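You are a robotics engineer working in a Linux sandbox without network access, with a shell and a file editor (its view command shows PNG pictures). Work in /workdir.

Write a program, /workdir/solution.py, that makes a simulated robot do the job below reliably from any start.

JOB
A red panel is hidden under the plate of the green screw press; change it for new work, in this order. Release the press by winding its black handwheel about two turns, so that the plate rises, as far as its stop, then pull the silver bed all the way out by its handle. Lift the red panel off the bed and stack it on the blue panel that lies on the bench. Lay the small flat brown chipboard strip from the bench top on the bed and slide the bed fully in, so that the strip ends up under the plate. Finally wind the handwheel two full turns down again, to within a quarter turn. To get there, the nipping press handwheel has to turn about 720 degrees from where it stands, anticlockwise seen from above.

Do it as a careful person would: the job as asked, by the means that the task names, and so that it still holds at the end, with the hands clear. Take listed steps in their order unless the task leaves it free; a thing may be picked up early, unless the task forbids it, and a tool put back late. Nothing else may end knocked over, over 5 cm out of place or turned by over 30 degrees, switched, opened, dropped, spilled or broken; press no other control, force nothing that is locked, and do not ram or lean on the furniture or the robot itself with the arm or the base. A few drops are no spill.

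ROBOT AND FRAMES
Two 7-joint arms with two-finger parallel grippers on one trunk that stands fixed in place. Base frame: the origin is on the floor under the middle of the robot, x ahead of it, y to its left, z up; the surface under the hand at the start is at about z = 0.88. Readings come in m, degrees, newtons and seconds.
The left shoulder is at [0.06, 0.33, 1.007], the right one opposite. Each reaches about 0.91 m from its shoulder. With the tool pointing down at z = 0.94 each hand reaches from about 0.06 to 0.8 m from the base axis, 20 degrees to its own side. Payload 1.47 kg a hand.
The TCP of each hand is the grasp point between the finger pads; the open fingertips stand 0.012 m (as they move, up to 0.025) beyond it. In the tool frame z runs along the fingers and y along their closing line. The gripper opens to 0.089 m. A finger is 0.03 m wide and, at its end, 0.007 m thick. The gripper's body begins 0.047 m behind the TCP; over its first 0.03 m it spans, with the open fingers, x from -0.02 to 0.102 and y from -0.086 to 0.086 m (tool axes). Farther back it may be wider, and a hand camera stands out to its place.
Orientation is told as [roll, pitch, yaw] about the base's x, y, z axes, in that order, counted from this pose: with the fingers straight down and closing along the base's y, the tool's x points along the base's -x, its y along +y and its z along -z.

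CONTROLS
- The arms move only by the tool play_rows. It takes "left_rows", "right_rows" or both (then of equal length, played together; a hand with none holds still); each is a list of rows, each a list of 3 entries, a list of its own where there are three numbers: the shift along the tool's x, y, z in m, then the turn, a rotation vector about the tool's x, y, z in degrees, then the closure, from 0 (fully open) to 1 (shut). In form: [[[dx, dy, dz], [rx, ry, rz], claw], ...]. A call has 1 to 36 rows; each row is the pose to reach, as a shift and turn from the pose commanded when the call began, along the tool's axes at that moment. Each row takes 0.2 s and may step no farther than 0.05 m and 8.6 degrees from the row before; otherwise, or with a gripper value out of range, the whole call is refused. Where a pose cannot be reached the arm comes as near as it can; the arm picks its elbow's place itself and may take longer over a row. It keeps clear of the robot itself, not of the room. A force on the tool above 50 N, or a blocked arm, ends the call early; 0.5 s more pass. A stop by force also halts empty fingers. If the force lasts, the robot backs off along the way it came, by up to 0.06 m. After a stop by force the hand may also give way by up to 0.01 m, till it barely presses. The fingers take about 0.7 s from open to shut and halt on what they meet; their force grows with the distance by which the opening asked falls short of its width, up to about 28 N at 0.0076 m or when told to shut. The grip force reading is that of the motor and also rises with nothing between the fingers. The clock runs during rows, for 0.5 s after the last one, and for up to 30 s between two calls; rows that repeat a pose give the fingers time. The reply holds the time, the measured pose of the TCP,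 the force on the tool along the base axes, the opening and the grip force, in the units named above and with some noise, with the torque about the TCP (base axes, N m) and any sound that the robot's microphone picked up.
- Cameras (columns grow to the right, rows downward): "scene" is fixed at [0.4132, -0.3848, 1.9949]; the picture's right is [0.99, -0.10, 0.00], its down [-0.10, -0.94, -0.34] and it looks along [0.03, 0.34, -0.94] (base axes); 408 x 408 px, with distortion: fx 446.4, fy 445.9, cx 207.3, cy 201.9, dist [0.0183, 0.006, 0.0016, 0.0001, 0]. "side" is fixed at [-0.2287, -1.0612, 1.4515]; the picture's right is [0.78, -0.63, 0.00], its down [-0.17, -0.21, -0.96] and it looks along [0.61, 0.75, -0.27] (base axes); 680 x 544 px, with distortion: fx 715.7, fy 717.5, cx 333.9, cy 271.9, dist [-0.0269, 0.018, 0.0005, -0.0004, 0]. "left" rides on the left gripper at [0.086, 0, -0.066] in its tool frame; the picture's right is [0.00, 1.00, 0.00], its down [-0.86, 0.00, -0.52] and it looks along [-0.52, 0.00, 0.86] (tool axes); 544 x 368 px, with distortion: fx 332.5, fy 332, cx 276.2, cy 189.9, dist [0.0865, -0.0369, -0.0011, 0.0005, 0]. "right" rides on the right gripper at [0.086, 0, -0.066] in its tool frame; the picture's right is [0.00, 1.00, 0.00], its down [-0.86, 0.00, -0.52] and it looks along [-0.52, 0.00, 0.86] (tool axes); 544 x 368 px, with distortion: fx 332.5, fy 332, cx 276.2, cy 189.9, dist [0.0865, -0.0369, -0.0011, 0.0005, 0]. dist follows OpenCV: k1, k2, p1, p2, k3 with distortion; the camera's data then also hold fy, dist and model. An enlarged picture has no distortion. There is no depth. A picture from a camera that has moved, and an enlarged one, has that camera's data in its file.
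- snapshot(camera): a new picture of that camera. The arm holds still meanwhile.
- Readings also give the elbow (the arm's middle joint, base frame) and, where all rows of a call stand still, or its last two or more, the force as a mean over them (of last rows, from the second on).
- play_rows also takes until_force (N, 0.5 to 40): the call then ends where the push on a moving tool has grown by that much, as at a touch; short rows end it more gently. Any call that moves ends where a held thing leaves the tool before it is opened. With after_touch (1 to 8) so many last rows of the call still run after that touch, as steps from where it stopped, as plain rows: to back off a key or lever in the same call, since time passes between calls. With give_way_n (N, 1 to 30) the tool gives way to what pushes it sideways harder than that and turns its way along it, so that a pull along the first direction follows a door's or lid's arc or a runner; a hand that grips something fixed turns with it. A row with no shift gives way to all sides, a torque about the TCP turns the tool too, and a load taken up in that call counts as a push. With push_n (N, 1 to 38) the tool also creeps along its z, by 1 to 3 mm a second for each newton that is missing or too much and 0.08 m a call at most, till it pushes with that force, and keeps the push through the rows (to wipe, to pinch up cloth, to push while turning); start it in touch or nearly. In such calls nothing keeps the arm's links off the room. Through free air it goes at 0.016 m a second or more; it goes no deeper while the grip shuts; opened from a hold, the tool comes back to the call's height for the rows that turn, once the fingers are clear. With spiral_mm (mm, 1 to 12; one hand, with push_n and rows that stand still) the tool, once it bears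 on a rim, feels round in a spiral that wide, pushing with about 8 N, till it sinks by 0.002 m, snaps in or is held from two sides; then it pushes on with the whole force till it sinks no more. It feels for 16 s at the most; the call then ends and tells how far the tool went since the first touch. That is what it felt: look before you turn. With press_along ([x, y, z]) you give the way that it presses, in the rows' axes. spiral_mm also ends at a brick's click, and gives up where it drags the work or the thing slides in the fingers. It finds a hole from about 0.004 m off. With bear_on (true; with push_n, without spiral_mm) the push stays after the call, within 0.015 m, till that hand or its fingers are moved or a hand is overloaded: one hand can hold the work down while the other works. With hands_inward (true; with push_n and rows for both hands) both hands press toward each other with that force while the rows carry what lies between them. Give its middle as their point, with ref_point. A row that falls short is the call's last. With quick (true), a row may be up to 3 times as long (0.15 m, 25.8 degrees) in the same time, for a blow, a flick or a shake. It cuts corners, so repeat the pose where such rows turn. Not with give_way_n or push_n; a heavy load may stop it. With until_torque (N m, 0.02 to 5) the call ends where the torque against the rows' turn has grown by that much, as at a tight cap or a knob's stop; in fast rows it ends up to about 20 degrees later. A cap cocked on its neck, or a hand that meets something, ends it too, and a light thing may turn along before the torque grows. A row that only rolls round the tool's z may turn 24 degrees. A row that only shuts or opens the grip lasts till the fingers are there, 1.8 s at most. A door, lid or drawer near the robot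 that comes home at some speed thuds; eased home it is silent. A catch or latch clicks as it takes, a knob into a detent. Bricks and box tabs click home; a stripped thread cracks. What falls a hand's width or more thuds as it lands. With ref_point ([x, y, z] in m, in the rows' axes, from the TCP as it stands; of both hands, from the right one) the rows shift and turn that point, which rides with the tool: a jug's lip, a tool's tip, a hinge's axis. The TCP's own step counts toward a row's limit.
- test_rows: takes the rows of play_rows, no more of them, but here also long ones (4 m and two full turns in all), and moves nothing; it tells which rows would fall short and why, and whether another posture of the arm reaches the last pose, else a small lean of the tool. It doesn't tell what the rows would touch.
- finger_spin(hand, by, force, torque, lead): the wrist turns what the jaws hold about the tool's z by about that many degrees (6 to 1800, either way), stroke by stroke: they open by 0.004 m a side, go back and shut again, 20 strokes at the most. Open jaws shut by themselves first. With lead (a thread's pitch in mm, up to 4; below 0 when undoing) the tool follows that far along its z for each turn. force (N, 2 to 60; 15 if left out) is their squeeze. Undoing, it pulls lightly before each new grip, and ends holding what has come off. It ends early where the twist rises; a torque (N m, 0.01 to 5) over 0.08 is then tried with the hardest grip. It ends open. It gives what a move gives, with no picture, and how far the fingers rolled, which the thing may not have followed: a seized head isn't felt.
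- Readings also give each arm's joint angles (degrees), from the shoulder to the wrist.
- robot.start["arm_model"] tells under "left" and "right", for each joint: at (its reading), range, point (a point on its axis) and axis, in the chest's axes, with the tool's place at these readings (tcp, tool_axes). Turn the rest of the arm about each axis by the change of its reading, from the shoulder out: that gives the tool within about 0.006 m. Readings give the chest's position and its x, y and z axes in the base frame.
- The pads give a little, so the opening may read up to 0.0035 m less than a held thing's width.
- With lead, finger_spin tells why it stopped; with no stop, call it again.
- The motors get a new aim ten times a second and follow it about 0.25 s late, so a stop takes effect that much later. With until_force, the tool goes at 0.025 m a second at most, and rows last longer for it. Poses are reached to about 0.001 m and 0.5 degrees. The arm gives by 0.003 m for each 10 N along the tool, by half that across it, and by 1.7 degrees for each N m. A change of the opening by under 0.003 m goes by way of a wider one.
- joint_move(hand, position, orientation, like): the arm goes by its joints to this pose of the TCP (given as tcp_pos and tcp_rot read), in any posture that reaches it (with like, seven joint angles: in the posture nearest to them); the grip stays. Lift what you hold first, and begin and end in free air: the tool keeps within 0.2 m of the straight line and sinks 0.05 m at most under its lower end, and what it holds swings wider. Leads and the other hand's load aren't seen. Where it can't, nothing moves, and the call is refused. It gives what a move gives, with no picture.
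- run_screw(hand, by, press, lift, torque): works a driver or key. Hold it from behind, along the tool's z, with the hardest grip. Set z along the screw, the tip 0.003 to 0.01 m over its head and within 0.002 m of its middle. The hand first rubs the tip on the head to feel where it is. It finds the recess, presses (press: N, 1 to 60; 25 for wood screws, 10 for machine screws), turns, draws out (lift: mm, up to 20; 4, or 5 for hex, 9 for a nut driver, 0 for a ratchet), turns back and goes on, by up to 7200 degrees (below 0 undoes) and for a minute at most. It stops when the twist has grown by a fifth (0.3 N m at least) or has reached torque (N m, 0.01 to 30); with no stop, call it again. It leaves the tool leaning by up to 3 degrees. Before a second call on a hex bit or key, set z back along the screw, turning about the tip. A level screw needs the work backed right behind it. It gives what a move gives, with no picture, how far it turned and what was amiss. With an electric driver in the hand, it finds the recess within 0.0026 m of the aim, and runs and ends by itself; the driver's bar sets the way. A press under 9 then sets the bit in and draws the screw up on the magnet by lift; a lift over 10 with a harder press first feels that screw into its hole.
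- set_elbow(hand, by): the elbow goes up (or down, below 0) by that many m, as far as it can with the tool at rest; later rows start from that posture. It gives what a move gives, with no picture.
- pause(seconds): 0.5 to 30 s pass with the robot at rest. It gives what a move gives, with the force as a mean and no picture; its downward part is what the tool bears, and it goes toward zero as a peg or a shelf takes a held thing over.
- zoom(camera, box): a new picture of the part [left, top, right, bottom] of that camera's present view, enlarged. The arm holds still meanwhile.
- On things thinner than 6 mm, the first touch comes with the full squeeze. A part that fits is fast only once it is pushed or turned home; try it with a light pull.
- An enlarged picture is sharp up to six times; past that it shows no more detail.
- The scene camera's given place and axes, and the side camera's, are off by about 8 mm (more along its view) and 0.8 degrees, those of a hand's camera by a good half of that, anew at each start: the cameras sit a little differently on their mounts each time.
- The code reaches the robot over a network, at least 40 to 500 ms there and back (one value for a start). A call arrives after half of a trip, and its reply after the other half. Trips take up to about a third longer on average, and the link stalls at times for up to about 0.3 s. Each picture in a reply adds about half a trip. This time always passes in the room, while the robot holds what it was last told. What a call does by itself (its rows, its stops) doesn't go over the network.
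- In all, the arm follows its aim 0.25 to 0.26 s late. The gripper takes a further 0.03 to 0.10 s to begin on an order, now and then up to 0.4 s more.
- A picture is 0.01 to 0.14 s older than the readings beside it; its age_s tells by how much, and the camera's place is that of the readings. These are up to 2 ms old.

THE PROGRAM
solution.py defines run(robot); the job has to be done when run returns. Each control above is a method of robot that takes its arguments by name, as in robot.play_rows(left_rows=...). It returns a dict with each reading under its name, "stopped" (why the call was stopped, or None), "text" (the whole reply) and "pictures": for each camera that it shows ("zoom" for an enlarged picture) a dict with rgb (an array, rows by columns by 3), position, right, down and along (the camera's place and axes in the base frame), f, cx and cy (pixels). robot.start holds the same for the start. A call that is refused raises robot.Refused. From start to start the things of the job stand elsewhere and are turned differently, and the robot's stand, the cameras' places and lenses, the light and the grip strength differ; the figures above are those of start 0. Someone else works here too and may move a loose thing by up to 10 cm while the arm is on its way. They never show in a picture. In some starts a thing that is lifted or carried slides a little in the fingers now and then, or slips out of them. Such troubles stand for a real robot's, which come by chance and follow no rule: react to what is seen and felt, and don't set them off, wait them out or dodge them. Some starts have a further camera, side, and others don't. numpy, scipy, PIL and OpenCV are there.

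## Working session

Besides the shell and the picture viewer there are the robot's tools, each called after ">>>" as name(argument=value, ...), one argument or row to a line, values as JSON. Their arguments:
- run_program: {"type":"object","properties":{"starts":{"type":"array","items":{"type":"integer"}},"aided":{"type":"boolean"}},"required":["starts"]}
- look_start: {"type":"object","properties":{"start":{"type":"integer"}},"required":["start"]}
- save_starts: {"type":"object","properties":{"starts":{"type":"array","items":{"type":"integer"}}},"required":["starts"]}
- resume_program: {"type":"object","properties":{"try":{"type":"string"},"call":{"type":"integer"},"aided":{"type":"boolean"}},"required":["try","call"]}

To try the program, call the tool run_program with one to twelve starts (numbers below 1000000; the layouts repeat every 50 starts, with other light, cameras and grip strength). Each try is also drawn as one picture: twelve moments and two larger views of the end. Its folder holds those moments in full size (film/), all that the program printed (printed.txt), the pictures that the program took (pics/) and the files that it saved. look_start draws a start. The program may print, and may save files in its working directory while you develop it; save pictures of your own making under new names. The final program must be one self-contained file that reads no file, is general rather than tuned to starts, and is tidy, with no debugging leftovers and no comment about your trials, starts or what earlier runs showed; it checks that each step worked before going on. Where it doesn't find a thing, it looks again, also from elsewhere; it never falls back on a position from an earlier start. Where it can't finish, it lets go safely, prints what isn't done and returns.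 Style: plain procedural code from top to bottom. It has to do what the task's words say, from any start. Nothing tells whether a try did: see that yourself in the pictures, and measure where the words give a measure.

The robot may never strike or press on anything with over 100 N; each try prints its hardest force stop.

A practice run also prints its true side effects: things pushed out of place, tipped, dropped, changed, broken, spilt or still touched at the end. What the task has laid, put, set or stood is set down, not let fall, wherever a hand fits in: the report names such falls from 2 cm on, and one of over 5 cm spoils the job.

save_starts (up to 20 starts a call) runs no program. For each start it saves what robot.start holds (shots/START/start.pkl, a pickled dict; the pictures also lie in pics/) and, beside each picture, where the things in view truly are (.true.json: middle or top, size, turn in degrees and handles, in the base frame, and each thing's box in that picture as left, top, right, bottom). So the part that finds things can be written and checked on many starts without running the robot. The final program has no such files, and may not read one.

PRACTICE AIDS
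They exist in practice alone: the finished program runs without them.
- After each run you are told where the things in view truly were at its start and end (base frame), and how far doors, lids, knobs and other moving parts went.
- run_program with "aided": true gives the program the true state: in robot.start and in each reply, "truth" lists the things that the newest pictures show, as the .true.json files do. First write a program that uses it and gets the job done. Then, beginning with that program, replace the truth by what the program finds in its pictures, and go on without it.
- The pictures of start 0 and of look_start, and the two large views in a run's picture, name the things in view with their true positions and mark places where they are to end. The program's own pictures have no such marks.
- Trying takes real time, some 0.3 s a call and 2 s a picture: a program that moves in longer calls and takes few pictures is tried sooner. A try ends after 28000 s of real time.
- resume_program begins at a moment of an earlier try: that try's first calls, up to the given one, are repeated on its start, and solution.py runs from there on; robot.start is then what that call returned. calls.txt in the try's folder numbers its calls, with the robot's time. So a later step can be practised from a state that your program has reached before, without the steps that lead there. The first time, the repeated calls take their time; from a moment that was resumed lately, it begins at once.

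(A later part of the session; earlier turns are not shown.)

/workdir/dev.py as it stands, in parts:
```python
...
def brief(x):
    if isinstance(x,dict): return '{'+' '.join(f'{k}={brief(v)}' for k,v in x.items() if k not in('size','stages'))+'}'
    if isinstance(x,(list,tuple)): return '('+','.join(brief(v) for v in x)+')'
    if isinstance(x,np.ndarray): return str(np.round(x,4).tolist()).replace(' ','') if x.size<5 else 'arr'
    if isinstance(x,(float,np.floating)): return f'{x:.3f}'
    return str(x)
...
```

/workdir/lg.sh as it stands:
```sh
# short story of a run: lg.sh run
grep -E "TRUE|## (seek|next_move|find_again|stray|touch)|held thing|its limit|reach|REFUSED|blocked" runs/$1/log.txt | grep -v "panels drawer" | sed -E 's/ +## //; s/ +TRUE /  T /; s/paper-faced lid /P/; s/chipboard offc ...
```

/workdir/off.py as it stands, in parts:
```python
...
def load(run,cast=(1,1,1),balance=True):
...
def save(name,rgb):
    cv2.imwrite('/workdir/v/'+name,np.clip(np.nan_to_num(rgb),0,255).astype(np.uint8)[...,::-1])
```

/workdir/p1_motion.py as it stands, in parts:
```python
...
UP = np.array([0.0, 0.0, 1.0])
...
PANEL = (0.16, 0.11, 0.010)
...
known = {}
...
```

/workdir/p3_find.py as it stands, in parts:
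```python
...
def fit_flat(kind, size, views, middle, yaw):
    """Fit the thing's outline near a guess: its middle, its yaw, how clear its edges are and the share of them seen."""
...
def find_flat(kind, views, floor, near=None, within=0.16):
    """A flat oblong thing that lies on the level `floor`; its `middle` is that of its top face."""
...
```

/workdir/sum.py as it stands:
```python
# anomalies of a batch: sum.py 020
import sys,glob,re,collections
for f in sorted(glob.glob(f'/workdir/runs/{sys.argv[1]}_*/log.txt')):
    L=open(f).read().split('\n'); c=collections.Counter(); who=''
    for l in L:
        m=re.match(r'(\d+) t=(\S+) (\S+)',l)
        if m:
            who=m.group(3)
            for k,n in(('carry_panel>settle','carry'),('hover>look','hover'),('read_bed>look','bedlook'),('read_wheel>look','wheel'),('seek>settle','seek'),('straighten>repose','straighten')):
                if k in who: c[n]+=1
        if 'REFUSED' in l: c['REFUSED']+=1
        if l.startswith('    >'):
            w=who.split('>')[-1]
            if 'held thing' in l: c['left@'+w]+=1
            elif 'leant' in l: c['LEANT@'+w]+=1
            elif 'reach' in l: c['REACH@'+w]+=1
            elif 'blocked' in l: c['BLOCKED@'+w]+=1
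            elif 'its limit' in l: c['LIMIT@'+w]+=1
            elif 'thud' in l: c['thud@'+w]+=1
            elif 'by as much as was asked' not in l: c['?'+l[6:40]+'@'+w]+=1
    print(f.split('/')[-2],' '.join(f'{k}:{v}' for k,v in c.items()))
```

>>> run_program(
  starts=[51,52,53,55,58,59,60,61,62,63,66,68],
  aided=true,
)

```text
start 51: the program ran to its end; ended at 397 s after 192 calls; force stops 0; side effects: none; picture: runs/021_start51/film.png
truly, at the start (base frame, m): nipping press handwheel middle [0.733, 0.02, 1.146], turned to 719.6 degrees (shut 0.0, open 1080.0); nipping press bed middle [0.707, 0.02, 0.917], slid to 0.0 (shut 0.0, open 0.15); paper-faced lid panel middle [0.745, 0.02, 0.927], turned -90.0 degrees; paper-faced lid panel middle [0.411, -0.272, 0.885], turned -123.0 degrees; chipboard offcut middle [0.471, 0.141, 0.882], turned -169.0 degrees
truly, at the end (base frame, m): nipping press handwheel middle [0.733, 0.02, 1.146], turned to 719.8 degrees (shut 0.0, open 1080.0); nipping press bed middle [0.707, 0.02, 0.917], slid to -0.0 (shut 0.0, open 0.15); paper-faced lid panel middle [0.411, -0.271, 0.895], turned -123.0 degrees; paper-faced lid panel middle [0.411, -0.272, 0.885], turned -123.0 degrees; chipboard offcut middle [0.746, 0.021, 0.925], turned -180.0 degrees; foil press switch middle [0.683, 0.385, 1.108], turned to -8.0 degrees (shut -8.0, open 8.0); foil press dial middle [0.678, 0.462, 1.108], turned to -60.0 degrees (shut -60.0, open 60.0); foil press lever middle [0.78, 0.333, 1.26], turned to -0.0 degrees (shut 0.0, open 60.0); sanding block middle [0.62, -0.42, 0.895], turned 0.0 degrees; hot foil head middle [0.745, 0.424, 1.008], slid to -0.0 (shut 0.0, open 0.04); paste brush middle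 [0.68, -0.335, 0.888], turned 0.0 degrees; foil press bed middle [0.707, 0.43, 0.917], slid to 0.0 (shut 0.0, open 0.15); empty tape core middle [0.595, -0.53, 0.889], turned -90.0 degrees
truly, parts that move: nipping press handwheel turns from 0 (shut) to 1080 (open) degrees: 719.6 at the start, -0 to 719.8 on the way, 719.8 at the end; nipping press bed slides from 0 (shut) to 150 (open) mm: 0 at the start, 0 to 150 on the way, -0 at the end; foil press switch turns from -8 (shut) to 8 (open) degrees: -8 at the start, -8 to -8 on the way, -8 at the end; foil press dial turns from -60 (shut) to 60 (open) degrees: -60 at the start, -60 to -60 on the way, -60 at the end; foil press lever turns from 0 (shut) to 60 (open) degrees: -0 at the start, -0 to -0 on the way, -0 at the end; hot foil head slides from 0 (shut) to 40 (open) mm: -0 at the start, -0 to -0 on the way, -0 at the end; foil press bed slides from 0 (shut) to 150 (open) mm: 0 at the start, 0 to 0 on the way, 0 at the end; nipping press platen slides from 0 (shut) to 27 (open) mm: 18 at the start, 0 to 18 on the way, 18 at the end
The job is done.

start 52: the program ran to its end; ended at 487 s after 242 calls; force stops 0; side effects: none; picture: runs/021_start52/film.png
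truly, at the start (base frame, m): nipping press handwheel middle [0.783, 0.02, 1.146], turned to 719.6 degrees (shut 0.0, open 1080.0); nipping press bed middle [0.757, 0.02, 0.917], slid to 0.0 (shut 0.0, open 0.15); paper-faced lid panel middle [0.505, -0.296, 0.885], turned 177.0 degrees; chipboard offcut middle [0.457, 0.036, 0.882], turned 54.0 degrees
truly, at the end (base frame, m): nipping press handwheel middle [0.783, 0.02, 1.146], turned to 720.2 degrees (shut 0.0, open 1080.0); nipping press bed middle [0.757, 0.02, 0.917], slid to 0.0 (shut 0.0, open 0.15); paper-faced lid panel middle [0.505, -0.295, 0.895], turned 176.0 degrees; paper-faced lid panel middle [0.505, -0.296, 0.885], turned 177.0 degrees; chipboard offcut middle [0.797, 0.021, 0.925], turned 0.0 degrees; foil press switch middle [0.733, 0.385, 1.108], turned to -8.0 degrees (shut -8.0, open 8.0); paper-faced lid panel middle [0.65, 0.24, 0.885], turned 0.0 degrees; foil press lever middle [0.83, 0.333, 1.26], turned to -0.0 degrees (shut 0.0, open 60.0); sanding block middle [0.67, -0.42, 0.895], turned 0.0 degrees; hot foil head middle [0.795, 0.424, 1.008], slid to -0.0 (shut 0.0, open 0.04)
truly, parts that move: nipping press handwheel turns from 0 (shut) to 1080 (open) degrees: 719.6 at the start, -0 to 720.2 on the way, 720.2 at the end; nipping press bed slides from 0 (shut) to 150 (open) mm: 0 at the start, 0 to 150 on the way, 0 at the end; foil press switch turns from -8 (shut) to 8 (open) degrees: -8 at the start, -8 to -8 on the way, -8 at the end; foil press lever turns from 0 (shut) to 60 (open) degrees: -0 at the start, -0 to -0 on the way, -0 at the end; hot foil head slides from 0 (shut) to 40 (open) mm: -0 at the start, -0 to -0 on the way, -0 at the end; panels drawer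 slides from 0 (shut) to 340 (open) mm: 0 at the start, 0 to 0 on the way, 0 at the end; nipping press platen slides from 0 (shut) to 27 (open) mm: 18 at the start, 0 to 18 on the way, 18 at the end; tape drawer slides from 0 (shut) to 340 (open) mm: 0 at the start, 0 to 0 on the way, 0 at the end
The job is done.

start 53: the program ran to its end; ended at 476 s after 227 calls; force stops 0; side effects: none; picture: runs/021_start53/film.png
truly, at the start (base frame, m): nipping press handwheel middle [0.733, 0.02, 1.146], turned to 719.6 degrees (shut 0.0, open 1080.0); nipping press bed middle [0.707, 0.02, 0.917], slid to 0.0 (shut 0.0, open 0.15); paper-faced lid panel middle [0.49, -0.169, 0.885], turned 115.0 degrees; chipboard offcut middle [0.286, 0.221, 0.882], turned -86.0 degrees
truly, at the end (base frame, m): nipping press handwheel middle [0.733, 0.02, 1.146], turned to 720.2 degrees (shut 0.0, open 1080.0); nipping press bed middle [0.707, 0.02, 0.917], slid to -0.0 (shut 0.0, open 0.15); paper-faced lid panel middle [0.49, -0.169, 0.895], turned -66.0 degrees; paper-faced lid panel middle [0.49, -0.169, 0.885], turned 115.0 degrees; chipboard offcut middle [0.748, 0.019, 0.925], turned 0.0 degrees; foil press switch middle [0.683, 0.385, 1.108], turned to -8.0 degrees (shut -8.0, open 8.0); foil press dial middle [0.678, 0.462, 1.108], turned to -60.0 degrees (shut -60.0, open 60.0); foil press lever middle [0.78, 0.333, 1.26], turned to -0.0 degrees (shut 0.0, open 60.0); paper-faced lid panel middle [0.611, 0.24, 0.885], turned 0.0 degrees; sanding block middle [0.62, -0.42, 0.895], turned 0.0 degrees; hot foil head middle [0.745, 0.424, 1.008], slid to -0.0 (shut 0.0, open 0.04); paste brush middle [0.68, -0.335, 0.888], turned 0.0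 degrees; foil press bed middle [0.707, 0.43, 0.917], slid to 0.0 (shut 0.0, open 0.15); empty tape core middle [0.595, -0.53, 0.889], turned -90.0 degrees
truly, parts that move: nipping press handwheel turns from 0 (shut) to 1080 (open) degrees: 719.6 at the start, -0 to 720.2 on the way, 720.2 at the end; nipping press bed slides from 0 (shut) to 150 (open) mm: 0 at the start, 0 to 150 on the way, -0 at the end; foil press switch turns from -8 (shut) to 8 (open) degrees: -8 at the start, -8 to -8 on the way, -8 at the end; foil press dial turns from -60 (shut) to 60 (open) degrees: -60 at the start, -60 to -60 on the way, -60 at the end; foil press lever turns from 0 (shut) to 60 (open) degrees: -0 at the start, -0 to -0 on the way, -0 at the end; hot foil head slides from 0 (shut) to 40 (open) mm: -0 at the start, -0 to -0 on the way, -0 at the end; foil press bed slides from 0 (shut) to 150 (open) mm: 0 at the start, 0 to 0 on the way, 0 at the end; nipping press platen slides from 0 (shut) to 27 (open) mm: 18 at the start, 0 to 18 on the way, 18 at the end
The job is done.

start 55: the program ran to its end; ended at 540 s after 255 calls; force stops 0; side effects: none; picture: runs/021_start55/film.png
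truly, at the start (base frame, m): nipping press handwheel middle [0.783, 0.02, 1.146], turned to 719.6 degrees (shut 0.0, open 1080.0); nipping press bed middle [0.757, 0.02, 0.917], slid to 0.0 (shut 0.0, open 0.15); paper-faced lid panel middle [0.795, 0.02, 0.927], turned -90.0 degrees; paper-faced lid panel middle [0.447, -0.107, 0.885], turned 166.0 degrees; chipboard offcut middle [0.396, 0.455, 0.882], turned 49.0 degrees
truly, at the end (base frame, m): nipping press handwheel middle [0.783, 0.019, 1.146], turned to 717.8 degrees (shut 0.0, open 1080.0); nipping press bed middle [0.757, 0.02, 0.917], slid to 0.0 (shut 0.0, open 0.15); paper-faced lid panel middle [0.448, -0.107, 0.895], turned 166.0 degrees; paper-faced lid panel middle [0.447, -0.107, 0.885], turned 166.0 degrees; chipboard offcut middle [0.796, 0.02, 0.925], turned 0.0 degrees; foil press switch middle [0.733, 0.385, 1.108], turned to -8.0 degrees (shut -8.0, open 8.0); foil press dial middle [0.728, 0.462, 1.108], turned to -60.0 degrees (shut -60.0, open 60.0); paper-faced lid panel middle [0.62, 0.24, 0.885], turned 0.0 degrees; foil press lever middle [0.83, 0.333, 1.26], turned to -0.0 degrees (shut 0.0, open 60.0); sanding block middle [0.67, -0.42, 0.895], turned 0.0 degrees; hot foil head middle [0.795, 0.424, 1.008], slid to -0.0 (shut 0.0, open 0.04)
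truly, parts that move: nipping press handwheel turns from 0 (shut) to 1080 (open) degrees: 719.6 at the start, 0 to 719.6 on the way, 717.8 at the end; nipping press bed slides from 0 (shut) to 150 (open) mm: 0 at the start, 0 to 150 on the way, 0 at the end; foil press switch turns from -8 (shut) to 8 (open) degrees: -8 at the start, -8 to -8 on the way, -8 at the end; foil press dial turns from -60 (shut) to 60 (open) degrees: -60 at the start, -60 to -60 on the way, -60 at the end; foil press lever turns from 0 (shut) to 60 (open) degrees: -0 at the start, -0 to -0 on the way, -0 at the end; hot foil head slides from 0 (shut) to 40 (open) mm: -0 at the start, -0 to -0 on the way, -0 at the end; panels drawer slides from 0 (shut) to 340 (open) mm: 0 at the start, 0 to 0 on the way, 0 at the end; nipping press platen slides from 0 (shut) to 27 (open) mm: 18 at the start, 0 to 18 on the way, 17.9 at the end
The job is done.

start 58: the program ran to its end; ended at 494 s after 230 calls; force stops 0; side effects: none; picture: runs/021_start58/film.png
truly, at the start (base frame, m): nipping press handwheel middle [0.733, 0.02, 1.146], turned to 719.6 degrees (shut 0.0, open 1080.0); nipping press bed middle [0.707, 0.02, 0.917], slid to 0.0 (shut 0.0, open 0.15); paper-faced lid panel middle [0.745, 0.02, 0.927], turned -90.0 degrees; paper-faced lid panel middle [0.407, -0.358, 0.885], turned 136.0 degrees; chipboard offcut middle [0.567, 0.075, 0.882], turned 24.0 degrees
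truly, at the end (base frame, m): nipping press handwheel middle [0.733, 0.018, 1.146], turned to 713.3 degrees (shut 0.0, open 1080.0); nipping press bed middle [0.707, 0.02, 0.917], slid to 0.0 (shut 0.0, open 0.15); paper-faced lid panel middle [0.407, -0.358, 0.895], turned -44.0 degrees; paper-faced lid panel middle [0.407, -0.358, 0.885], turned 136.0 degrees; chipboard offcut middle [0.744, 0.019, 0.925], turned 0.0 degrees; foil press switch middle [0.683, 0.385, 1.108], turned to -8.0 degrees (shut -8.0, open 8.0); foil press dial middle [0.678, 0.462, 1.108], turned to -60.0 degrees (shut -60.0, open 60.0); foil press lever middle [0.78, 0.333, 1.26], turned to -0.0 degrees (shut 0.0, open 60.0); sanding block middle [0.62, -0.42, 0.895], turned 0.0 degrees; hot foil head middle [0.745, 0.424, 1.008], slid to -0.0 (shut 0.0, open 0.04); paste brush middle [0.68, -0.335, 0.888], turned 0.0 degrees; paper-faced lid panel middle [0.679, 0.24, 0.885], turned 0.0 degrees; foil press bed middle [0.707, 0.43, 0.917], slid to 0.0 (shut 0.0, open 0.15); empty tape core middle [0.595, -0.53, 0.889], turned -90.0 degrees
truly, parts that move: nipping press handwheel turns from 0 (shut) to 1080 (open) degrees: 719.6 at the start, -0 to 719.6 on the way, 713.3 at the end; nipping press bed slides from 0 (shut) to 150 (open) mm: 0 at the start, 0 to 150 on the way, 0 at the end; foil press switch turns from -8 (shut) to 8 (open) degrees: -8 at the start, -8 to -8 on the way, -8 at the end; foil press dial turns from -60 (shut) to 60 (open) degrees: -60 at the start, -60 to -60 on the way, -60 at the end; foil press lever turns from 0 (shut) to 60 (open) degrees: -0 at the start, -0 to -0 on the way, -0 at the end; hot foil head slides from 0 (shut) to 40 (open) mm: -0 at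 the start, -0 to -0 on the way, -0 at the end; foil press bed slides from 0 (shut) to 150 (open) mm: 0 at the start, 0 to 0 on the way, 0 at the end; nipping press platen slides from 0 (shut) to 27 (open) mm: 18 at the start, 0 to 18 on the way, 17.8 at the end
The job is done.

start 59: the program ran to its end; ended at 560 s after 235 calls; force stops 0; side effects: none; picture: runs/021_start59/film.png
truly, at the start (base frame, m): nipping press handwheel middle [0.783, 0.07, 1.146], turned to 719.6 degrees (shut 0.0, open 1080.0); nipping press bed middle [0.757, 0.07, 0.917], slid to 0.0 (shut 0.0, open 0.15); paper-faced lid panel middle [0.795, 0.07, 0.927], turned -90.0 degrees; paper-faced lid panel middle [0.371, 0.107, 0.885], turned 136.0 degrees; chipboard offcut middle [0.428, 0.332, 0.882], turned 68.0 degrees
truly, at the end (base frame, m): nipping press handwheel middle [0.783, 0.07, 1.146], turned to 719.9 degrees (shut 0.0, open 1080.0); nipping press bed middle [0.757, 0.07, 0.917], slid to -0.0 (shut 0.0, open 0.15); paper-faced lid panel middle [0.371, 0.105, 0.895], turned 137.0 degrees; paper-faced lid panel middle [0.371, 0.107, 0.885], turned 136.0 degrees; chipboard offcut middle [0.795, 0.07, 0.925], turned 0.0 degrees; foil press switch middle [0.733, 0.435, 1.108], turned to -8.0 degrees (shut -8.0, open 8.0); foil press dial middle [0.728, 0.512, 1.108], turned to -60.0 degrees (shut -60.0, open 60.0); sanding block middle [0.67, -0.37, 0.895], turned 0.0 degrees; foil press lever middle [0.83, 0.383, 1.26], turned to -0.0 degrees (shut 0.0, open 60.0); empty tape core middle [0.645, -0.48, 0.889], turned -90.0 degrees
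truly, parts that move: nipping press handwheel turns from 0 (shut) to 1080 (open) degrees: 719.6 at the start, -0 to 719.9 on the way, 719.9 at the end; nipping press bed slides from 0 (shut) to 150 (open) mm: 0 at the start, 0 to 150 on the way, -0 at the end; foil press switch turns from -8 (shut) to 8 (open) degrees: -8 at the start, -8 to -8 on the way, -8 at the end; foil press dial turns from -60 (shut) to 60 (open) degrees: -60 at the start, -60 to -60 on the way, -60 at the end; foil press lever turns from 0 (shut) to 60 (open) degrees: -0 at the start, -0 to -0 on the way, -0 at the end; panels drawer slides from 0 (shut) to 340 (open) mm: 0 at the start, 0 to 0 on the way, 0 at the end; nipping press platen slides from 0 (shut) to 27 (open) mm: 18 at the start, 0 to 18 on the way, 18 at the end; tape drawer slides from 0 (shut) to 340 (open) mm: 0 at the start, 0 to 0 on the way, 0 at the end
The job is done.

start 60: the program ran to its end; ended at 513 s after 220 calls; force stops 0; side effects: none; picture: runs/021_start60/film.png
truly, at the start (base frame, m): nipping press handwheel middle [0.782, -0.13, 1.146], turned to 719.6 degrees (shut 0.0, open 1080.0); nipping press bed middle [0.757, -0.13, 0.917], slid to 0.0 (shut 0.0, open 0.15); paper-faced lid panel middle [0.795, -0.13, 0.927], turned -90.0 degrees; paper-faced lid panel middle [0.53, -0.326, 0.885], turned -144.0 degrees; chipboard offcut middle [0.349, 0.221, 0.882], turned -123.0 degrees
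truly, at the end (base frame, m): nipping press handwheel middle [0.782, -0.13, 1.146], turned to 720.0 degrees (shut 0.0, open 1080.0); nipping press bed middle [0.757, -0.13, 0.917], slid to -0.0 (shut 0.0, open 0.15); paper-faced lid panel middle [0.532, -0.327, 0.895], turned 36.0 degrees; paper-faced lid panel middle [0.53, -0.326, 0.885], turned -144.0 degrees; chipboard offcut middle [0.796, -0.13, 0.925], turned 180.0 degrees; foil press dial middle [0.728, 0.312, 1.108], turned to -60.0 degrees (shut -60.0, open 60.0); foil press switch middle [0.733, 0.235, 1.108], turned to -8.0 degrees (shut -8.0, open 8.0); foil press lever middle [0.83, 0.183, 1.26], turned to -0.0 degrees (shut 0.0, open 60.0); hot foil head middle [0.795, 0.274, 1.008], slid to -0.0 (shut 0.0, open 0.04); jelly glue cube middle [0.66, 0.465, 0.896], turned -90.0 degrees
truly, parts that move: nipping press handwheel turns from 0 (shut) to 1080 (open) degrees: 719.6 at the start, -0 to 720 on the way, 720 at the end; nipping press bed slides from 0 (shut) to 150 (open) mm: 0 at the start, 0 to 150 on the way, -0 at the end; foil press dial turns from -60 (shut) to 60 (open) degrees: -60 at the start, -60 to -60 on the way, -60 at the end; foil press switch turns from -8 (shut) to 8 (open) degrees: -8 at the start, -8 to -8 on the way, -8 at the end; foil press lever turns from 0 (shut) to 60 (open) degrees: -0 at the start, -0 to -0 on the way, -0 at the end; hot foil head slides from 0 (shut) to 40 (open) mm: -0 at the start, -0 to -0 on the way, -0 at the end; nipping press platen slides from 0 (shut) to 27 (open) mm: 18 at the start, 0 to 18 on the way, 18 at the end; foil press bed slides from 0 (shut) to 150 (open) mm: 0 at the start, 0 to 0 on the way, 0 at the end
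The job is done.

start 61: the program ran to its end; ended at 918 s after 464 calls; force stops 0; side effects: none; picture: runs/021_start61/film.png
truly, at the start (base frame, m): nipping press handwheel middle [0.783, 0.02, 1.146], turned to 719.6 degrees (shut 0.0, open 1080.0); nipping press bed middle [0.757, 0.02, 0.917], slid to 0.0 (shut 0.0, open 0.15); paper-faced lid panel middle [0.535, -0.241, 0.885], turned -90.0 degrees; chipboard offcut middle [0.456, 0.075, 0.882], turned 25.0 degrees
truly, at the end (base frame, m): nipping press handwheel middle [0.783, 0.02, 1.146], turned to -0.0 degrees (shut 0.0, open 1080.0); nipping press bed middle [0.71, 0.02, 0.917], slid to 0.0473 (shut 0.0, open 0.15); paper-faced lid panel middle [0.536, -0.242, 0.894], turned -90.0 degrees; paper-faced lid panel middle [0.526, -0.153, 0.885], turned -89.0 degrees; chipboard offcut middle [0.506, 0.396, 0.882], turned 25.0 degrees; nipping press bed plate top [0.748, 0.02, 0.922], turned -90.0 degrees; foil press switch middle [0.733, 0.385, 1.108], turned to -8.0 degrees (shut -8.0, open 8.0); foil press dial middle [0.728, 0.462, 1.108], turned to -60.0 degrees (shut -60.0, open 60.0); paper-faced lid panel middle [0.638, 0.24, 0.885], turned 0.0 degrees; foil press lever middle [0.83, 0.333, 1.26], turned to -0.0 degrees (shut 0.0, open 60.0); sanding block middle [0.67, -0.42, 0.895], turned 0.0 degrees; hot foil head middle [0.795, 0.424, 1.008], slid to -0.0 (shut 0.0, open 0.04)
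truly, parts that move: nipping press handwheel turns from 0 (shut) to 1080 (open) degrees: 719.6 at the start, -0 to 719.6 on the way, -0 at the end; nipping press bed slides from 0 (shut) to 150 (open) mm: 0 at the start, 0 to 150 on the way, 47.3 at the end; foil press switch turns from -8 (shut) to 8 (open) degrees: -8 at the start, -8 to -8 on the way, -8 at the end; foil press dial turns from -60 (shut) to 60 (open) degrees: -60 at the start, -60 to -60 on the way, -60 at the end; foil press lever turns from 0 (shut) to 60 (open) degrees: -0 at the start, -0 to -0 on the way, -0 at the end; hot foil head slides from 0 (shut) to 40 (open) mm: -0 at the start, -0 to -0 on the way, -0 at the end; panels drawer slides from 0 (shut) to 340 (open) mm: 0 at the start, 0 to 0 on the way, 0 at the end; nipping press platen slides from 0 (shut) to 27 (open) mm: 18 at the start, 0 to 18 on the way, 0 at the end
Setback while trying to stack the red panel on the blue one: the red panel does not come to lie on the blue one
Setback while trying to stack the red panel on the blue one: the red panel does not come to lie on the blue one
Setback while trying to stack the red panel on the blue one: the red panel does not come to lie on the blue one
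Setback while trying to stack the red panel on the blue one: the red panel does not come to lie on the blue one
Not done: stack the red panel on the blue one; lay the strip on the bed; slide the bed in; wind the handwheel two turns down

start 62: the program ran to its end; ended at 446 s after 216 calls; force stops 0; side effects: none; picture: runs/021_start62/film.png
truly, at the start (base frame, m): nipping press handwheel middle [0.733, -0.03, 1.146], turned to 719.6 degrees (shut 0.0, open 1080.0); nipping press bed middle [0.707, -0.03, 0.917], slid to 0.0 (shut 0.0, open 0.15); paper-faced lid panel middle [0.745, -0.03, 0.927], turned -90.0 degrees; paper-faced lid panel middle [0.318, -0.435, 0.885], turned 1.0 degrees; chipboard offcut middle [0.433, 0.28, 0.882], turned -68.0 degrees
truly, at the end (base frame, m): nipping press handwheel middle [0.733, -0.03, 1.146], turned to 717.8 degrees (shut 0.0, open 1080.0); nipping press bed middle [0.707, -0.03, 0.917], slid to -0.0 (shut 0.0, open 0.15); paper-faced lid panel middle [0.318, -0.437, 0.895], turned 2.0 degrees; paper-faced lid panel middle [0.318, -0.435, 0.885], turned 1.0 degrees; chipboard offcut middle [0.746, -0.031, 0.925], turned 0.0 degrees; foil press switch middle [0.683, 0.335, 1.108], turned to -8.0 degrees (shut -8.0, open 8.0); foil press dial middle [0.678, 0.412, 1.108], turned to -60.0 degrees (shut -60.0, open 60.0); foil press lever middle [0.78, 0.283, 1.26], turned to -0.0 degrees (shut 0.0, open 60.0); paper-faced lid panel middle [0.571, 0.19, 0.885], turned 0.0 degrees; hot foil head middle [0.745, 0.374, 1.008], slid to -0.0 (shut 0.0, open 0.04); sanding block middle [0.62, -0.47, 0.895], turned 0.0 degrees; foil press bed middle [0.707, 0.38, 0.917], slid to 0.0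 (shut 0.0, open 0.15); paste brush middle [0.68, -0.385, 0.888], turned 0.0 degrees
truly, parts that move: nipping press handwheel turns from 0 (shut) to 1080 (open) degrees: 719.6 at the start, -0 to 719.6 on the way, 717.8 at the end; nipping press bed slides from 0 (shut) to 150 (open) mm: 0 at the start, 0 to 150 on the way, -0 at the end; foil press switch turns from -8 (shut) to 8 (open) degrees: -8 at the start, -8 to -8 on the way, -8 at the end; foil press dial turns from -60 (shut) to 60 (open) degrees: -60 at the start, -60 to -60 on the way, -60 at the end; foil press lever turns from 0 (shut) to 60 (open) degrees: -0 at the start, -0 to -0 on the way, -0 at the end; hot foil head slides from 0 (shut) to 40 (open) mm: -0 at the start, -0 to -0 on the way, -0 at the end; foil press bed slides from 0 (shut) to 150 (open) mm: 0 at the start, 0 to 0 on the way, 0 at the end; nipping press platen slides from 0 (shut) to 27 (open) mm: 18 at the start, 0 to 18 on the way, 17.9 at the end
The job is done.

start 63: the program ran to its end; ended at 599 s after 268 calls; force stops 0; side effects: none; picture: runs/021_start63/film.png
truly, at the start (base frame, m): nipping press handwheel middle [0.783, 0.02, 1.146], turned to 719.6 degrees (shut 0.0, open 1080.0); nipping press bed middle [0.757, 0.02, 0.917], slid to 0.0 (shut 0.0, open 0.15); paper-faced lid panel middle [0.509, 0.046, 0.885], turned 75.0 degrees; chipboard offcut middle [0.404, 0.377, 0.882], turned -136.0 degrees; nipping press bed plate top [0.795, 0.02, 0.922], turned -90.0 degrees
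truly, at the end (base frame, m): nipping press handwheel middle [0.783, 0.02, 1.146], turned to 719.4 degrees (shut 0.0, open 1080.0); nipping press bed middle [0.757, 0.02, 0.917], slid to 0.0 (shut 0.0, open 0.15); paper-faced lid panel middle [0.51, 0.046, 0.895], turned -105.0 degrees; paper-faced lid panel middle [0.509, 0.046, 0.885], turned 75.0 degrees; chipboard offcut middle [0.797, 0.021, 0.925], turned 180.0 degrees; foil press switch middle [0.733, 0.385, 1.108], turned to -8.0 degrees (shut -8.0, open 8.0); foil press dial middle [0.728, 0.462, 1.108], turned to -60.0 degrees (shut -60.0, open 60.0); foil press lever middle [0.83, 0.333, 1.26], turned to -0.0 degrees (shut 0.0, open 60.0); sanding block middle [0.67, -0.42, 0.895], turned 0.0 degrees; hot foil head middle [0.795, 0.424, 1.008], slid to -0.0 (shut 0.0, open 0.04)
truly, parts that move: nipping press handwheel turns from 0 (shut) to 1080 (open) degrees: 719.6 at the start, -0 to 719.6 on the way, 719.4 at the end; nipping press bed slides from 0 (shut) to 150 (open) mm: 0 at the start, 0 to 150 on the way, 0 at the end; foil press switch turns from -8 (shut) to 8 (open) degrees: -8 at the start, -8 to -8 on the way, -8 at the end; foil press dial turns from -60 (shut) to 60 (open) degrees: -60 at the start, -60 to -60 on the way, -60 at the end; foil press lever turns from 0 (shut) to 60 (open) degrees: -0 at the start, -0 to -0 on the way, -0 at the end; hot foil head slides from 0 (shut) to 40 (open) mm: -0 at the start, -0 to -0 on the way, -0 at the end; panels drawer slides from 0 (shut) to 340 (open) mm: 0 at the start, 0 to 0 on the way, 0 at the end; nipping press platen slides from 0 (shut) to 27 (open) mm: 18 at the start, 0 to 18 on the way, 18 at the end
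The job is done.

start 66: the program ran to its end; ended at 519 s after 229 calls; force stops 0; side effects: none; picture: runs/021_start66/film.png
truly, at the start (base frame, m): nipping press handwheel middle [0.733, 0.02, 1.146], turned to 719.6 degrees (shut 0.0, open 1080.0); nipping press bed middle [0.707, 0.02, 0.917], slid to 0.0 (shut 0.0, open 0.15); paper-faced lid panel middle [0.494, 0.041, 0.885], turned -103.0 degrees; chipboard offcut middle [0.42, 0.219, 0.882], turned 70.0 degrees
truly, at the end (base frame, m): nipping press handwheel middle [0.733, 0.02, 1.146], turned to 719.5 degrees (shut 0.0, open 1080.0); nipping press bed middle [0.707, 0.02, 0.917], slid to -0.0 (shut 0.0, open 0.15); paper-faced lid panel middle [0.495, 0.041, 0.895], turned -103.0 degrees; paper-faced lid panel middle [0.494, 0.041, 0.885], turned -103.0 degrees; chipboard offcut middle [0.746, 0.019, 0.925], turned 0.0 degrees; foil press switch middle [0.683, 0.385, 1.108], turned to -8.0 degrees (shut -8.0, open 8.0); foil press dial middle [0.678, 0.462, 1.108], turned to -60.0 degrees (shut -60.0, open 60.0); foil press lever middle [0.78, 0.333, 1.26], turned to -0.0 degrees (shut 0.0, open 60.0); paper-faced lid panel middle [0.62, 0.24, 0.885], turned 0.0 degrees; sanding block middle [0.62, -0.42, 0.895], turned 0.0 degrees; hot foil head middle [0.745, 0.424, 1.008], slid to -0.0 (shut 0.0, open 0.04); paste brush middle [0.68, -0.335, 0.888], turned 0.0 degrees; foil press bed middle [0.707, 0.43, 0.917], slid to 0.0 (shut 0.0, open 0.15); empty tape core middle [0.595, -0.53, 0.889], turned -90.0 degrees
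truly, parts that move: nipping press handwheel turns from 0 (shut) to 1080 (open) degrees: 719.6 at the start, -0 to 719.6 on the way, 719.5 at the end; nipping press bed slides from 0 (shut) to 150 (open) mm: 0 at the start, 0 to 150 on the way, -0 at the end; foil press switch turns from -8 (shut) to 8 (open) degrees: -8 at the start, -8 to -8 on the way, -8 at the end; foil press dial turns from -60 (shut) to 60 (open) degrees: -60 at the start, -60 to -60 on the way, -60 at the end; foil press lever turns from 0 (shut) to 60 (open) degrees: -0 at the start, -0 to -0 on the way, -0 at the end; hot foil head slides from 0 (shut) to 40 (open) mm: -0 at the start, -0 to -0 on the way, -0 at the end; foil press bed slides from 0 (shut) to 150 (open) mm: 0 at the start, 0 to 0 on the way, 0 at the end; nipping press platen slides from 0 (shut) to 27 (open) mm: 18 at the start, 0 to 18 on the way, 18 at the end
The job is done.

start 68: the program ran to its end; ended at 552 s after 262 calls; force stops 0; side effects: none; picture: runs/021_start68/film.png
truly, at the start (base frame, m): nipping press handwheel middle [0.783, 0.07, 1.146], turned to 719.6 degrees (shut 0.0, open 1080.0); nipping press bed middle [0.757, 0.07, 0.917], slid to 0.0 (shut 0.0, open 0.15); paper-faced lid panel middle [0.795, 0.07, 0.927], turned -90.0 degrees; paper-faced lid panel middle [0.488, 0.047, 0.885], turned 176.0 degrees; chipboard offcut middle [0.426, 0.408, 0.882], turned 10.0 degrees
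truly, at the end (base frame, m): nipping press handwheel middle [0.783, 0.07, 1.146], turned to 719.9 degrees (shut 0.0, open 1080.0); nipping press bed middle [0.757, 0.07, 0.917], slid to 0.0 (shut 0.0, open 0.15); paper-faced lid panel middle [0.489, 0.045, 0.895], turned -4.0 degrees; paper-faced lid panel middle [0.488, 0.047, 0.885], turned 176.0 degrees; chipboard offcut middle [0.797, 0.069, 0.925], turned 0.0 degrees; foil press switch middle [0.733, 0.435, 1.108], turned to -8.0 degrees (shut -8.0, open 8.0); foil press dial middle [0.728, 0.512, 1.108], turned to -60.0 degrees (shut -60.0, open 60.0); sanding block middle [0.67, -0.37, 0.895], turned 0.0 degrees; foil press lever middle [0.83, 0.383, 1.26], turned to -0.0 degrees (shut 0.0, open 60.0); empty tape core middle [0.645, -0.48, 0.889], turned -90.0 degrees
truly, parts that move: nipping press handwheel turns from 0 (shut) to 1080 (open) degrees: 719.6 at the start, -0 to 719.9 on the way, 719.9 at the end; nipping press bed slides from 0 (shut) to 150 (open) mm: 0 at the start, 0 to 150 on the way, 0 at the end; foil press switch turns from -8 (shut) to 8 (open) degrees: -8 at the start, -8 to -8 on the way, -8 at the end; foil press dial turns from -60 (shut) to 60 (open) degrees: -60 at the start, -60 to -60 on the way, -60 at the end; foil press lever turns from 0 (shut) to 60 (open) degrees: -0 at the start, -0 to -0 on the way, -0 at the end; panels drawer slides from 0 (shut) to 340 (open) mm: 0 at the start, 0 to 0 on the way, 0 at the end; nipping press platen slides from 0 (shut) to 27 (open) mm: 18 at the start, 0 to 18 on the way, 18 at the end; tape drawer slides from 0 (shut) to 340 (open) mm: 0 at the start, 0 to 0 on the way, 0 at the end
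The job is done.
```

```bash
cd /workdir; python3 sum.py 021; sh lg.sh 021_start61 | grep -v "held thing" | sed -E 's/strip=\{[^}]*\}//' | sed -n 8,44p; pgrep -f t19.py | wc -l; wc -l v/mc.txt
```

```text
021_start51 straighten:3 wheel:27 left@wind:4 seek:7 bedlook:4 carry:1 hover:1
021_start52 straighten:1 wheel:30 left@wind:8 seek:9 hover:2 bedlook:4 carry:2 thud@slide_bed:1
021_start53 straighten:1 wheel:26 left@wind:2 seek:9 bedlook:8 carry:2 hover:1 thud@slide_bed:1
021_start55 straighten:4 wheel:25 left@wind:5 seek:15 bedlook:8 carry:2 hover:1 thud@slide_bed:1
021_start58 straighten:4 wheel:27 left@wind:5 seek:10 hover:4 left@carry_strip:1 bedlook:4 carry:1
021_start59 straighten:1 wheel:29 left@wind:7 seek:9 bedlook:4 carry:2 hover:2 left@carry_strip:1
021_start60 straighten:2 wheel:28 left@wind:8 seek:8 bedlook:4 carry:2 hover:1
021_start61 straighten:4 wheel:14 left@wind:2 seek:43 hover:1 bedlook:4 carry:39
021_start62 straighten:4 wheel:26 left@wind:4 seek:10 bedlook:4 carry:2 hover:1
021_start63 straighten:4 wheel:27 left@wind:6 seek:16 bedlook:8 carry:2 hover:1
021_start66 straighten:1 wheel:27 left@wind:2 seek:9 bedlook:8 carry:2 hover:1
021_start68 straighten:2 wheel:27 left@wind:4 seek:16 bedlook:8 carry:2 hover:1 thud@slide_bed:1
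touch_down 0.0s -> 0.000
  T S [0.506, 0.396, 0.882] 25.0 0
seek 6.7s -> {blue={[0.533,-0.240,0.890] -89 c1.000 s1.000} red=None }
  T P [0.645, 0.02, 0.927] -90.0 0
seek 6.8s -> {blue={[0.534,-0.240,0.890] -89 c0.999 s1.000} red={[0.644,0.020,0.932] -89 c1.000 s0.627} }
stray_blue 0.0s -> 0.000
stray_blue 0.0s -> 0.000
next_move 0.6s -> {hold={span=0.160 left=20 right=20} goal={[0.534,-0.240,0.900] -89 c0.999 s1.000}}
find_again 0.2s -> {[0.644,0.019,0.932] 89 c1.000 s0.948}
  T P [0.536, -0.242, 0.894] -90.0 6
  T P [0.526, -0.153, 0.885] -89.0 0
seek 7.7s -> {blue={[0.524,-0.152,0.890] -89 c0.997 s0.560} red={[0.534,-0.240,0.890] -89 c1.000 s1.000} }
stray_blue 0.0s -> 0.000
stray_blue 0.0s -> 0.000
next_move 0.4s -> 0.044
seek 5.5s -> {blue={[0.524,-0.152,0.890] -89 c0.996 s0.672} red={[0.534,-0.240,0.890] -89 c1.000 s1.000} }
stray_blue 0.0s -> 0.000
stray_blue 0.0s -> 0.000
next_move 0.4s -> {hold={span=0.160 left=20 right=20} goal={[0.524,-0.152,0.900] -89 c0.996 s0.672}}
find_again 0.3s -> None
seek 5.0s -> {blue={[0.524,-0.152,0.890] -89 c0.995 s0.679} red={[0.534,-0.241,0.890] -89 c1.000 s1.000} }
stray_blue 0.0s -> 0.000
stray_blue 0.0s -> 0.000
next_move 0.4s -> {hold={span=0.160 left=20 right=20} goal={[0.524,-0.152,0.900] -89 c0.995 s0.679}}
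find_again 0.2s -> None
seek 4.5s -> {blue={[0.525,-0.152,0.890] -89 c0.994 s0.672} red={[0.534,-0.240,0.890] -89 c1.000 s1.000} }
stray_blue 0.0s -> 0.000
stray_blue 0.0s -> 0.000
next_move 0.3s -> {hold={span=0.160 left=20 right=20} goal={[0.525,-0.152,0.900] -89 c0.994 s0.672}}
find_again 0.2s -> None
seek 4.4s -> {blue={[0.525,-0.152,0.890] -89 c0.991 s0.672} red={[0.534,-0.240,0.890] -89 c1.000 s1.000} }
stray_blue 0.0s -> 0.000
stray_blue 0.0s -> 0.000
next_move 0.3s -> {hold={span=0.160 left=20 right=20} goal={[0.525,-0.152,0.900] -89 c0.991 s0.672}}
find_again 0.3s -> None
seek 4.0s -> {blue={[0.524,-0.152,0.890] -89 c0.998 s0.672} red={[0.534,-0.241,0.890] -89 c1.000 s1.000} }
stray_blue 0.0s -> 0.000
3
347 v/mc.txt
```

View /workdir/runs/021_start61/film.png

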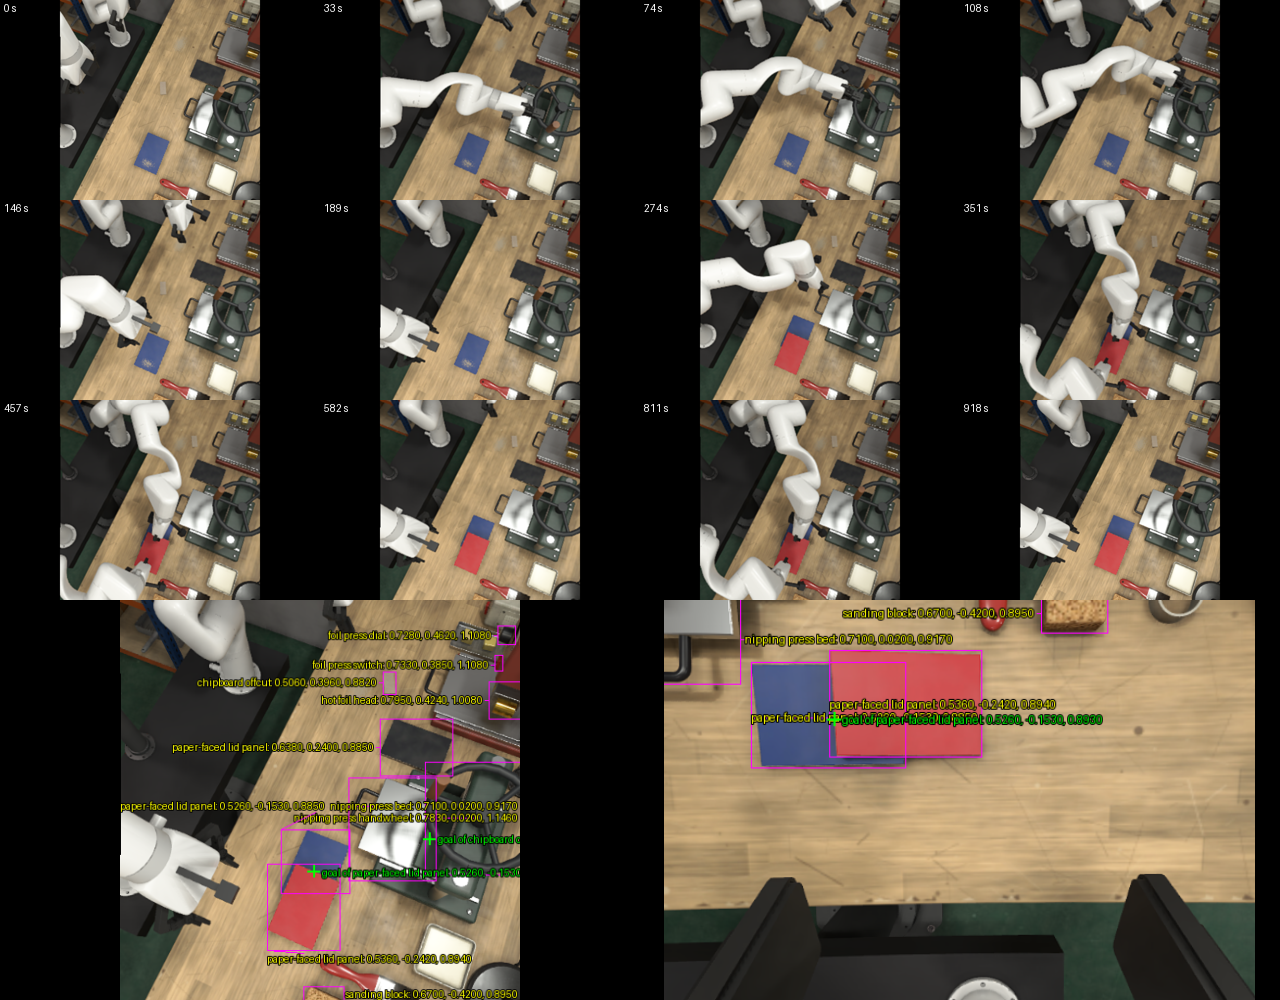

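```bash
cd /workdir && cat > t21.py <<'E'
from off import *
exec(open('dev.py').read().split('def brief')[1].join(['def brief','']).split('def spy_on')[0])
d,V=load('021_start61'); known.update({k:d['known'][k] for k in('mount','bench','press','pulled','blue','red')})
C=[v for v in V if 'carry_panel' in v['who']][2:4]
red=known['red']; print(brief(red))
for dz in(0,.005,.01,.015):
    print(dz,brief(find_flat('red',C,known['bench']+dz,red['middle'],0.015)),brief(fit_flat('red',PANEL,C,red['middle']+dz*UP,red['yaw'])))
save('close.png',np.hstack([v['rgb'] for v in C]))
E
python3 t21.py; grep '!' v/mc.txt | cut -c1-220
```

```text
{middle=[0.5349,-0.2411,0.8902] yaw=89.999 clear=1.000 share=1.000}
0 None {middle=[0.5325,-0.2424,0.8902] yaw=-88.704 clear=0.000 share=0.940}
0.005 None {middle=[0.5357,-0.2447,0.8952] yaw=-88.516 clear=0.389 share=0.955}
0.01 {middle=[0.5346,-0.2291,0.9002] yaw=-88.568 clear=0.463 share=0.948} {middle=[0.5366,-0.2448,0.9002] yaw=-88.627 clear=0.411 share=0.955}
0.015 None {middle=[0.5366,-0.2366,0.9052] yaw=-88.594 clear=0.248 share=0.955}
24 [ 0.745 -0.03 ] b(-0.32,-0.40,-30) s(-0.35,0.09,26) stripl(-0.26,0.38,26) bed0.150 red(-0.29,-0.22,-45) red(-0.32,-0.40,-15) stripl(-0.15,0.00,-90) !ASKEW15 10s
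105 [0.745 0.07 ] b(-0.40,-0.29,-31) s(-0.31,0.21,-1) bed0.150 red(-0.40,-0.29,-46) stripl(-0.15,0.00,-90) !ASKEW15 108s
142 [ 0.745 -0.03 ] b(-0.24,-0.04,73) s(-0.39,0.12,-27) bed0.150 red(-0.41,-0.17,-90) bed0.006 red(-0.24,-0.04,88) bed0.150 stripl(-0.15,0.00,-90) !ASKEW15 711s
187 [ 0.795 -0.03 ] b(-0.25,0.01,-59) s(-0.25,0.23,29) bed0.150 red(-0.41,0.15,-90) bed0.006 red(-0.25,0.01,-74) bed0.150 stripl(-0.15,0.00,-90) !ASKEW15 3s
197 [0.795 0.02 ] b(-0.24,-0.22,69) s(-0.18,0.02,-89) !TROUBLE the fingers cannot get at the strip 1s
316 [ 0.745 -0.08 ] b(-0.33,-0.37,54) s(-0.35,0.39,-35) bed0.150 red(-0.34,0.20,-45) red(-0.33,-0.37,39) stripl(-0.15,0.00,-90) !ASKEW15 16s
```

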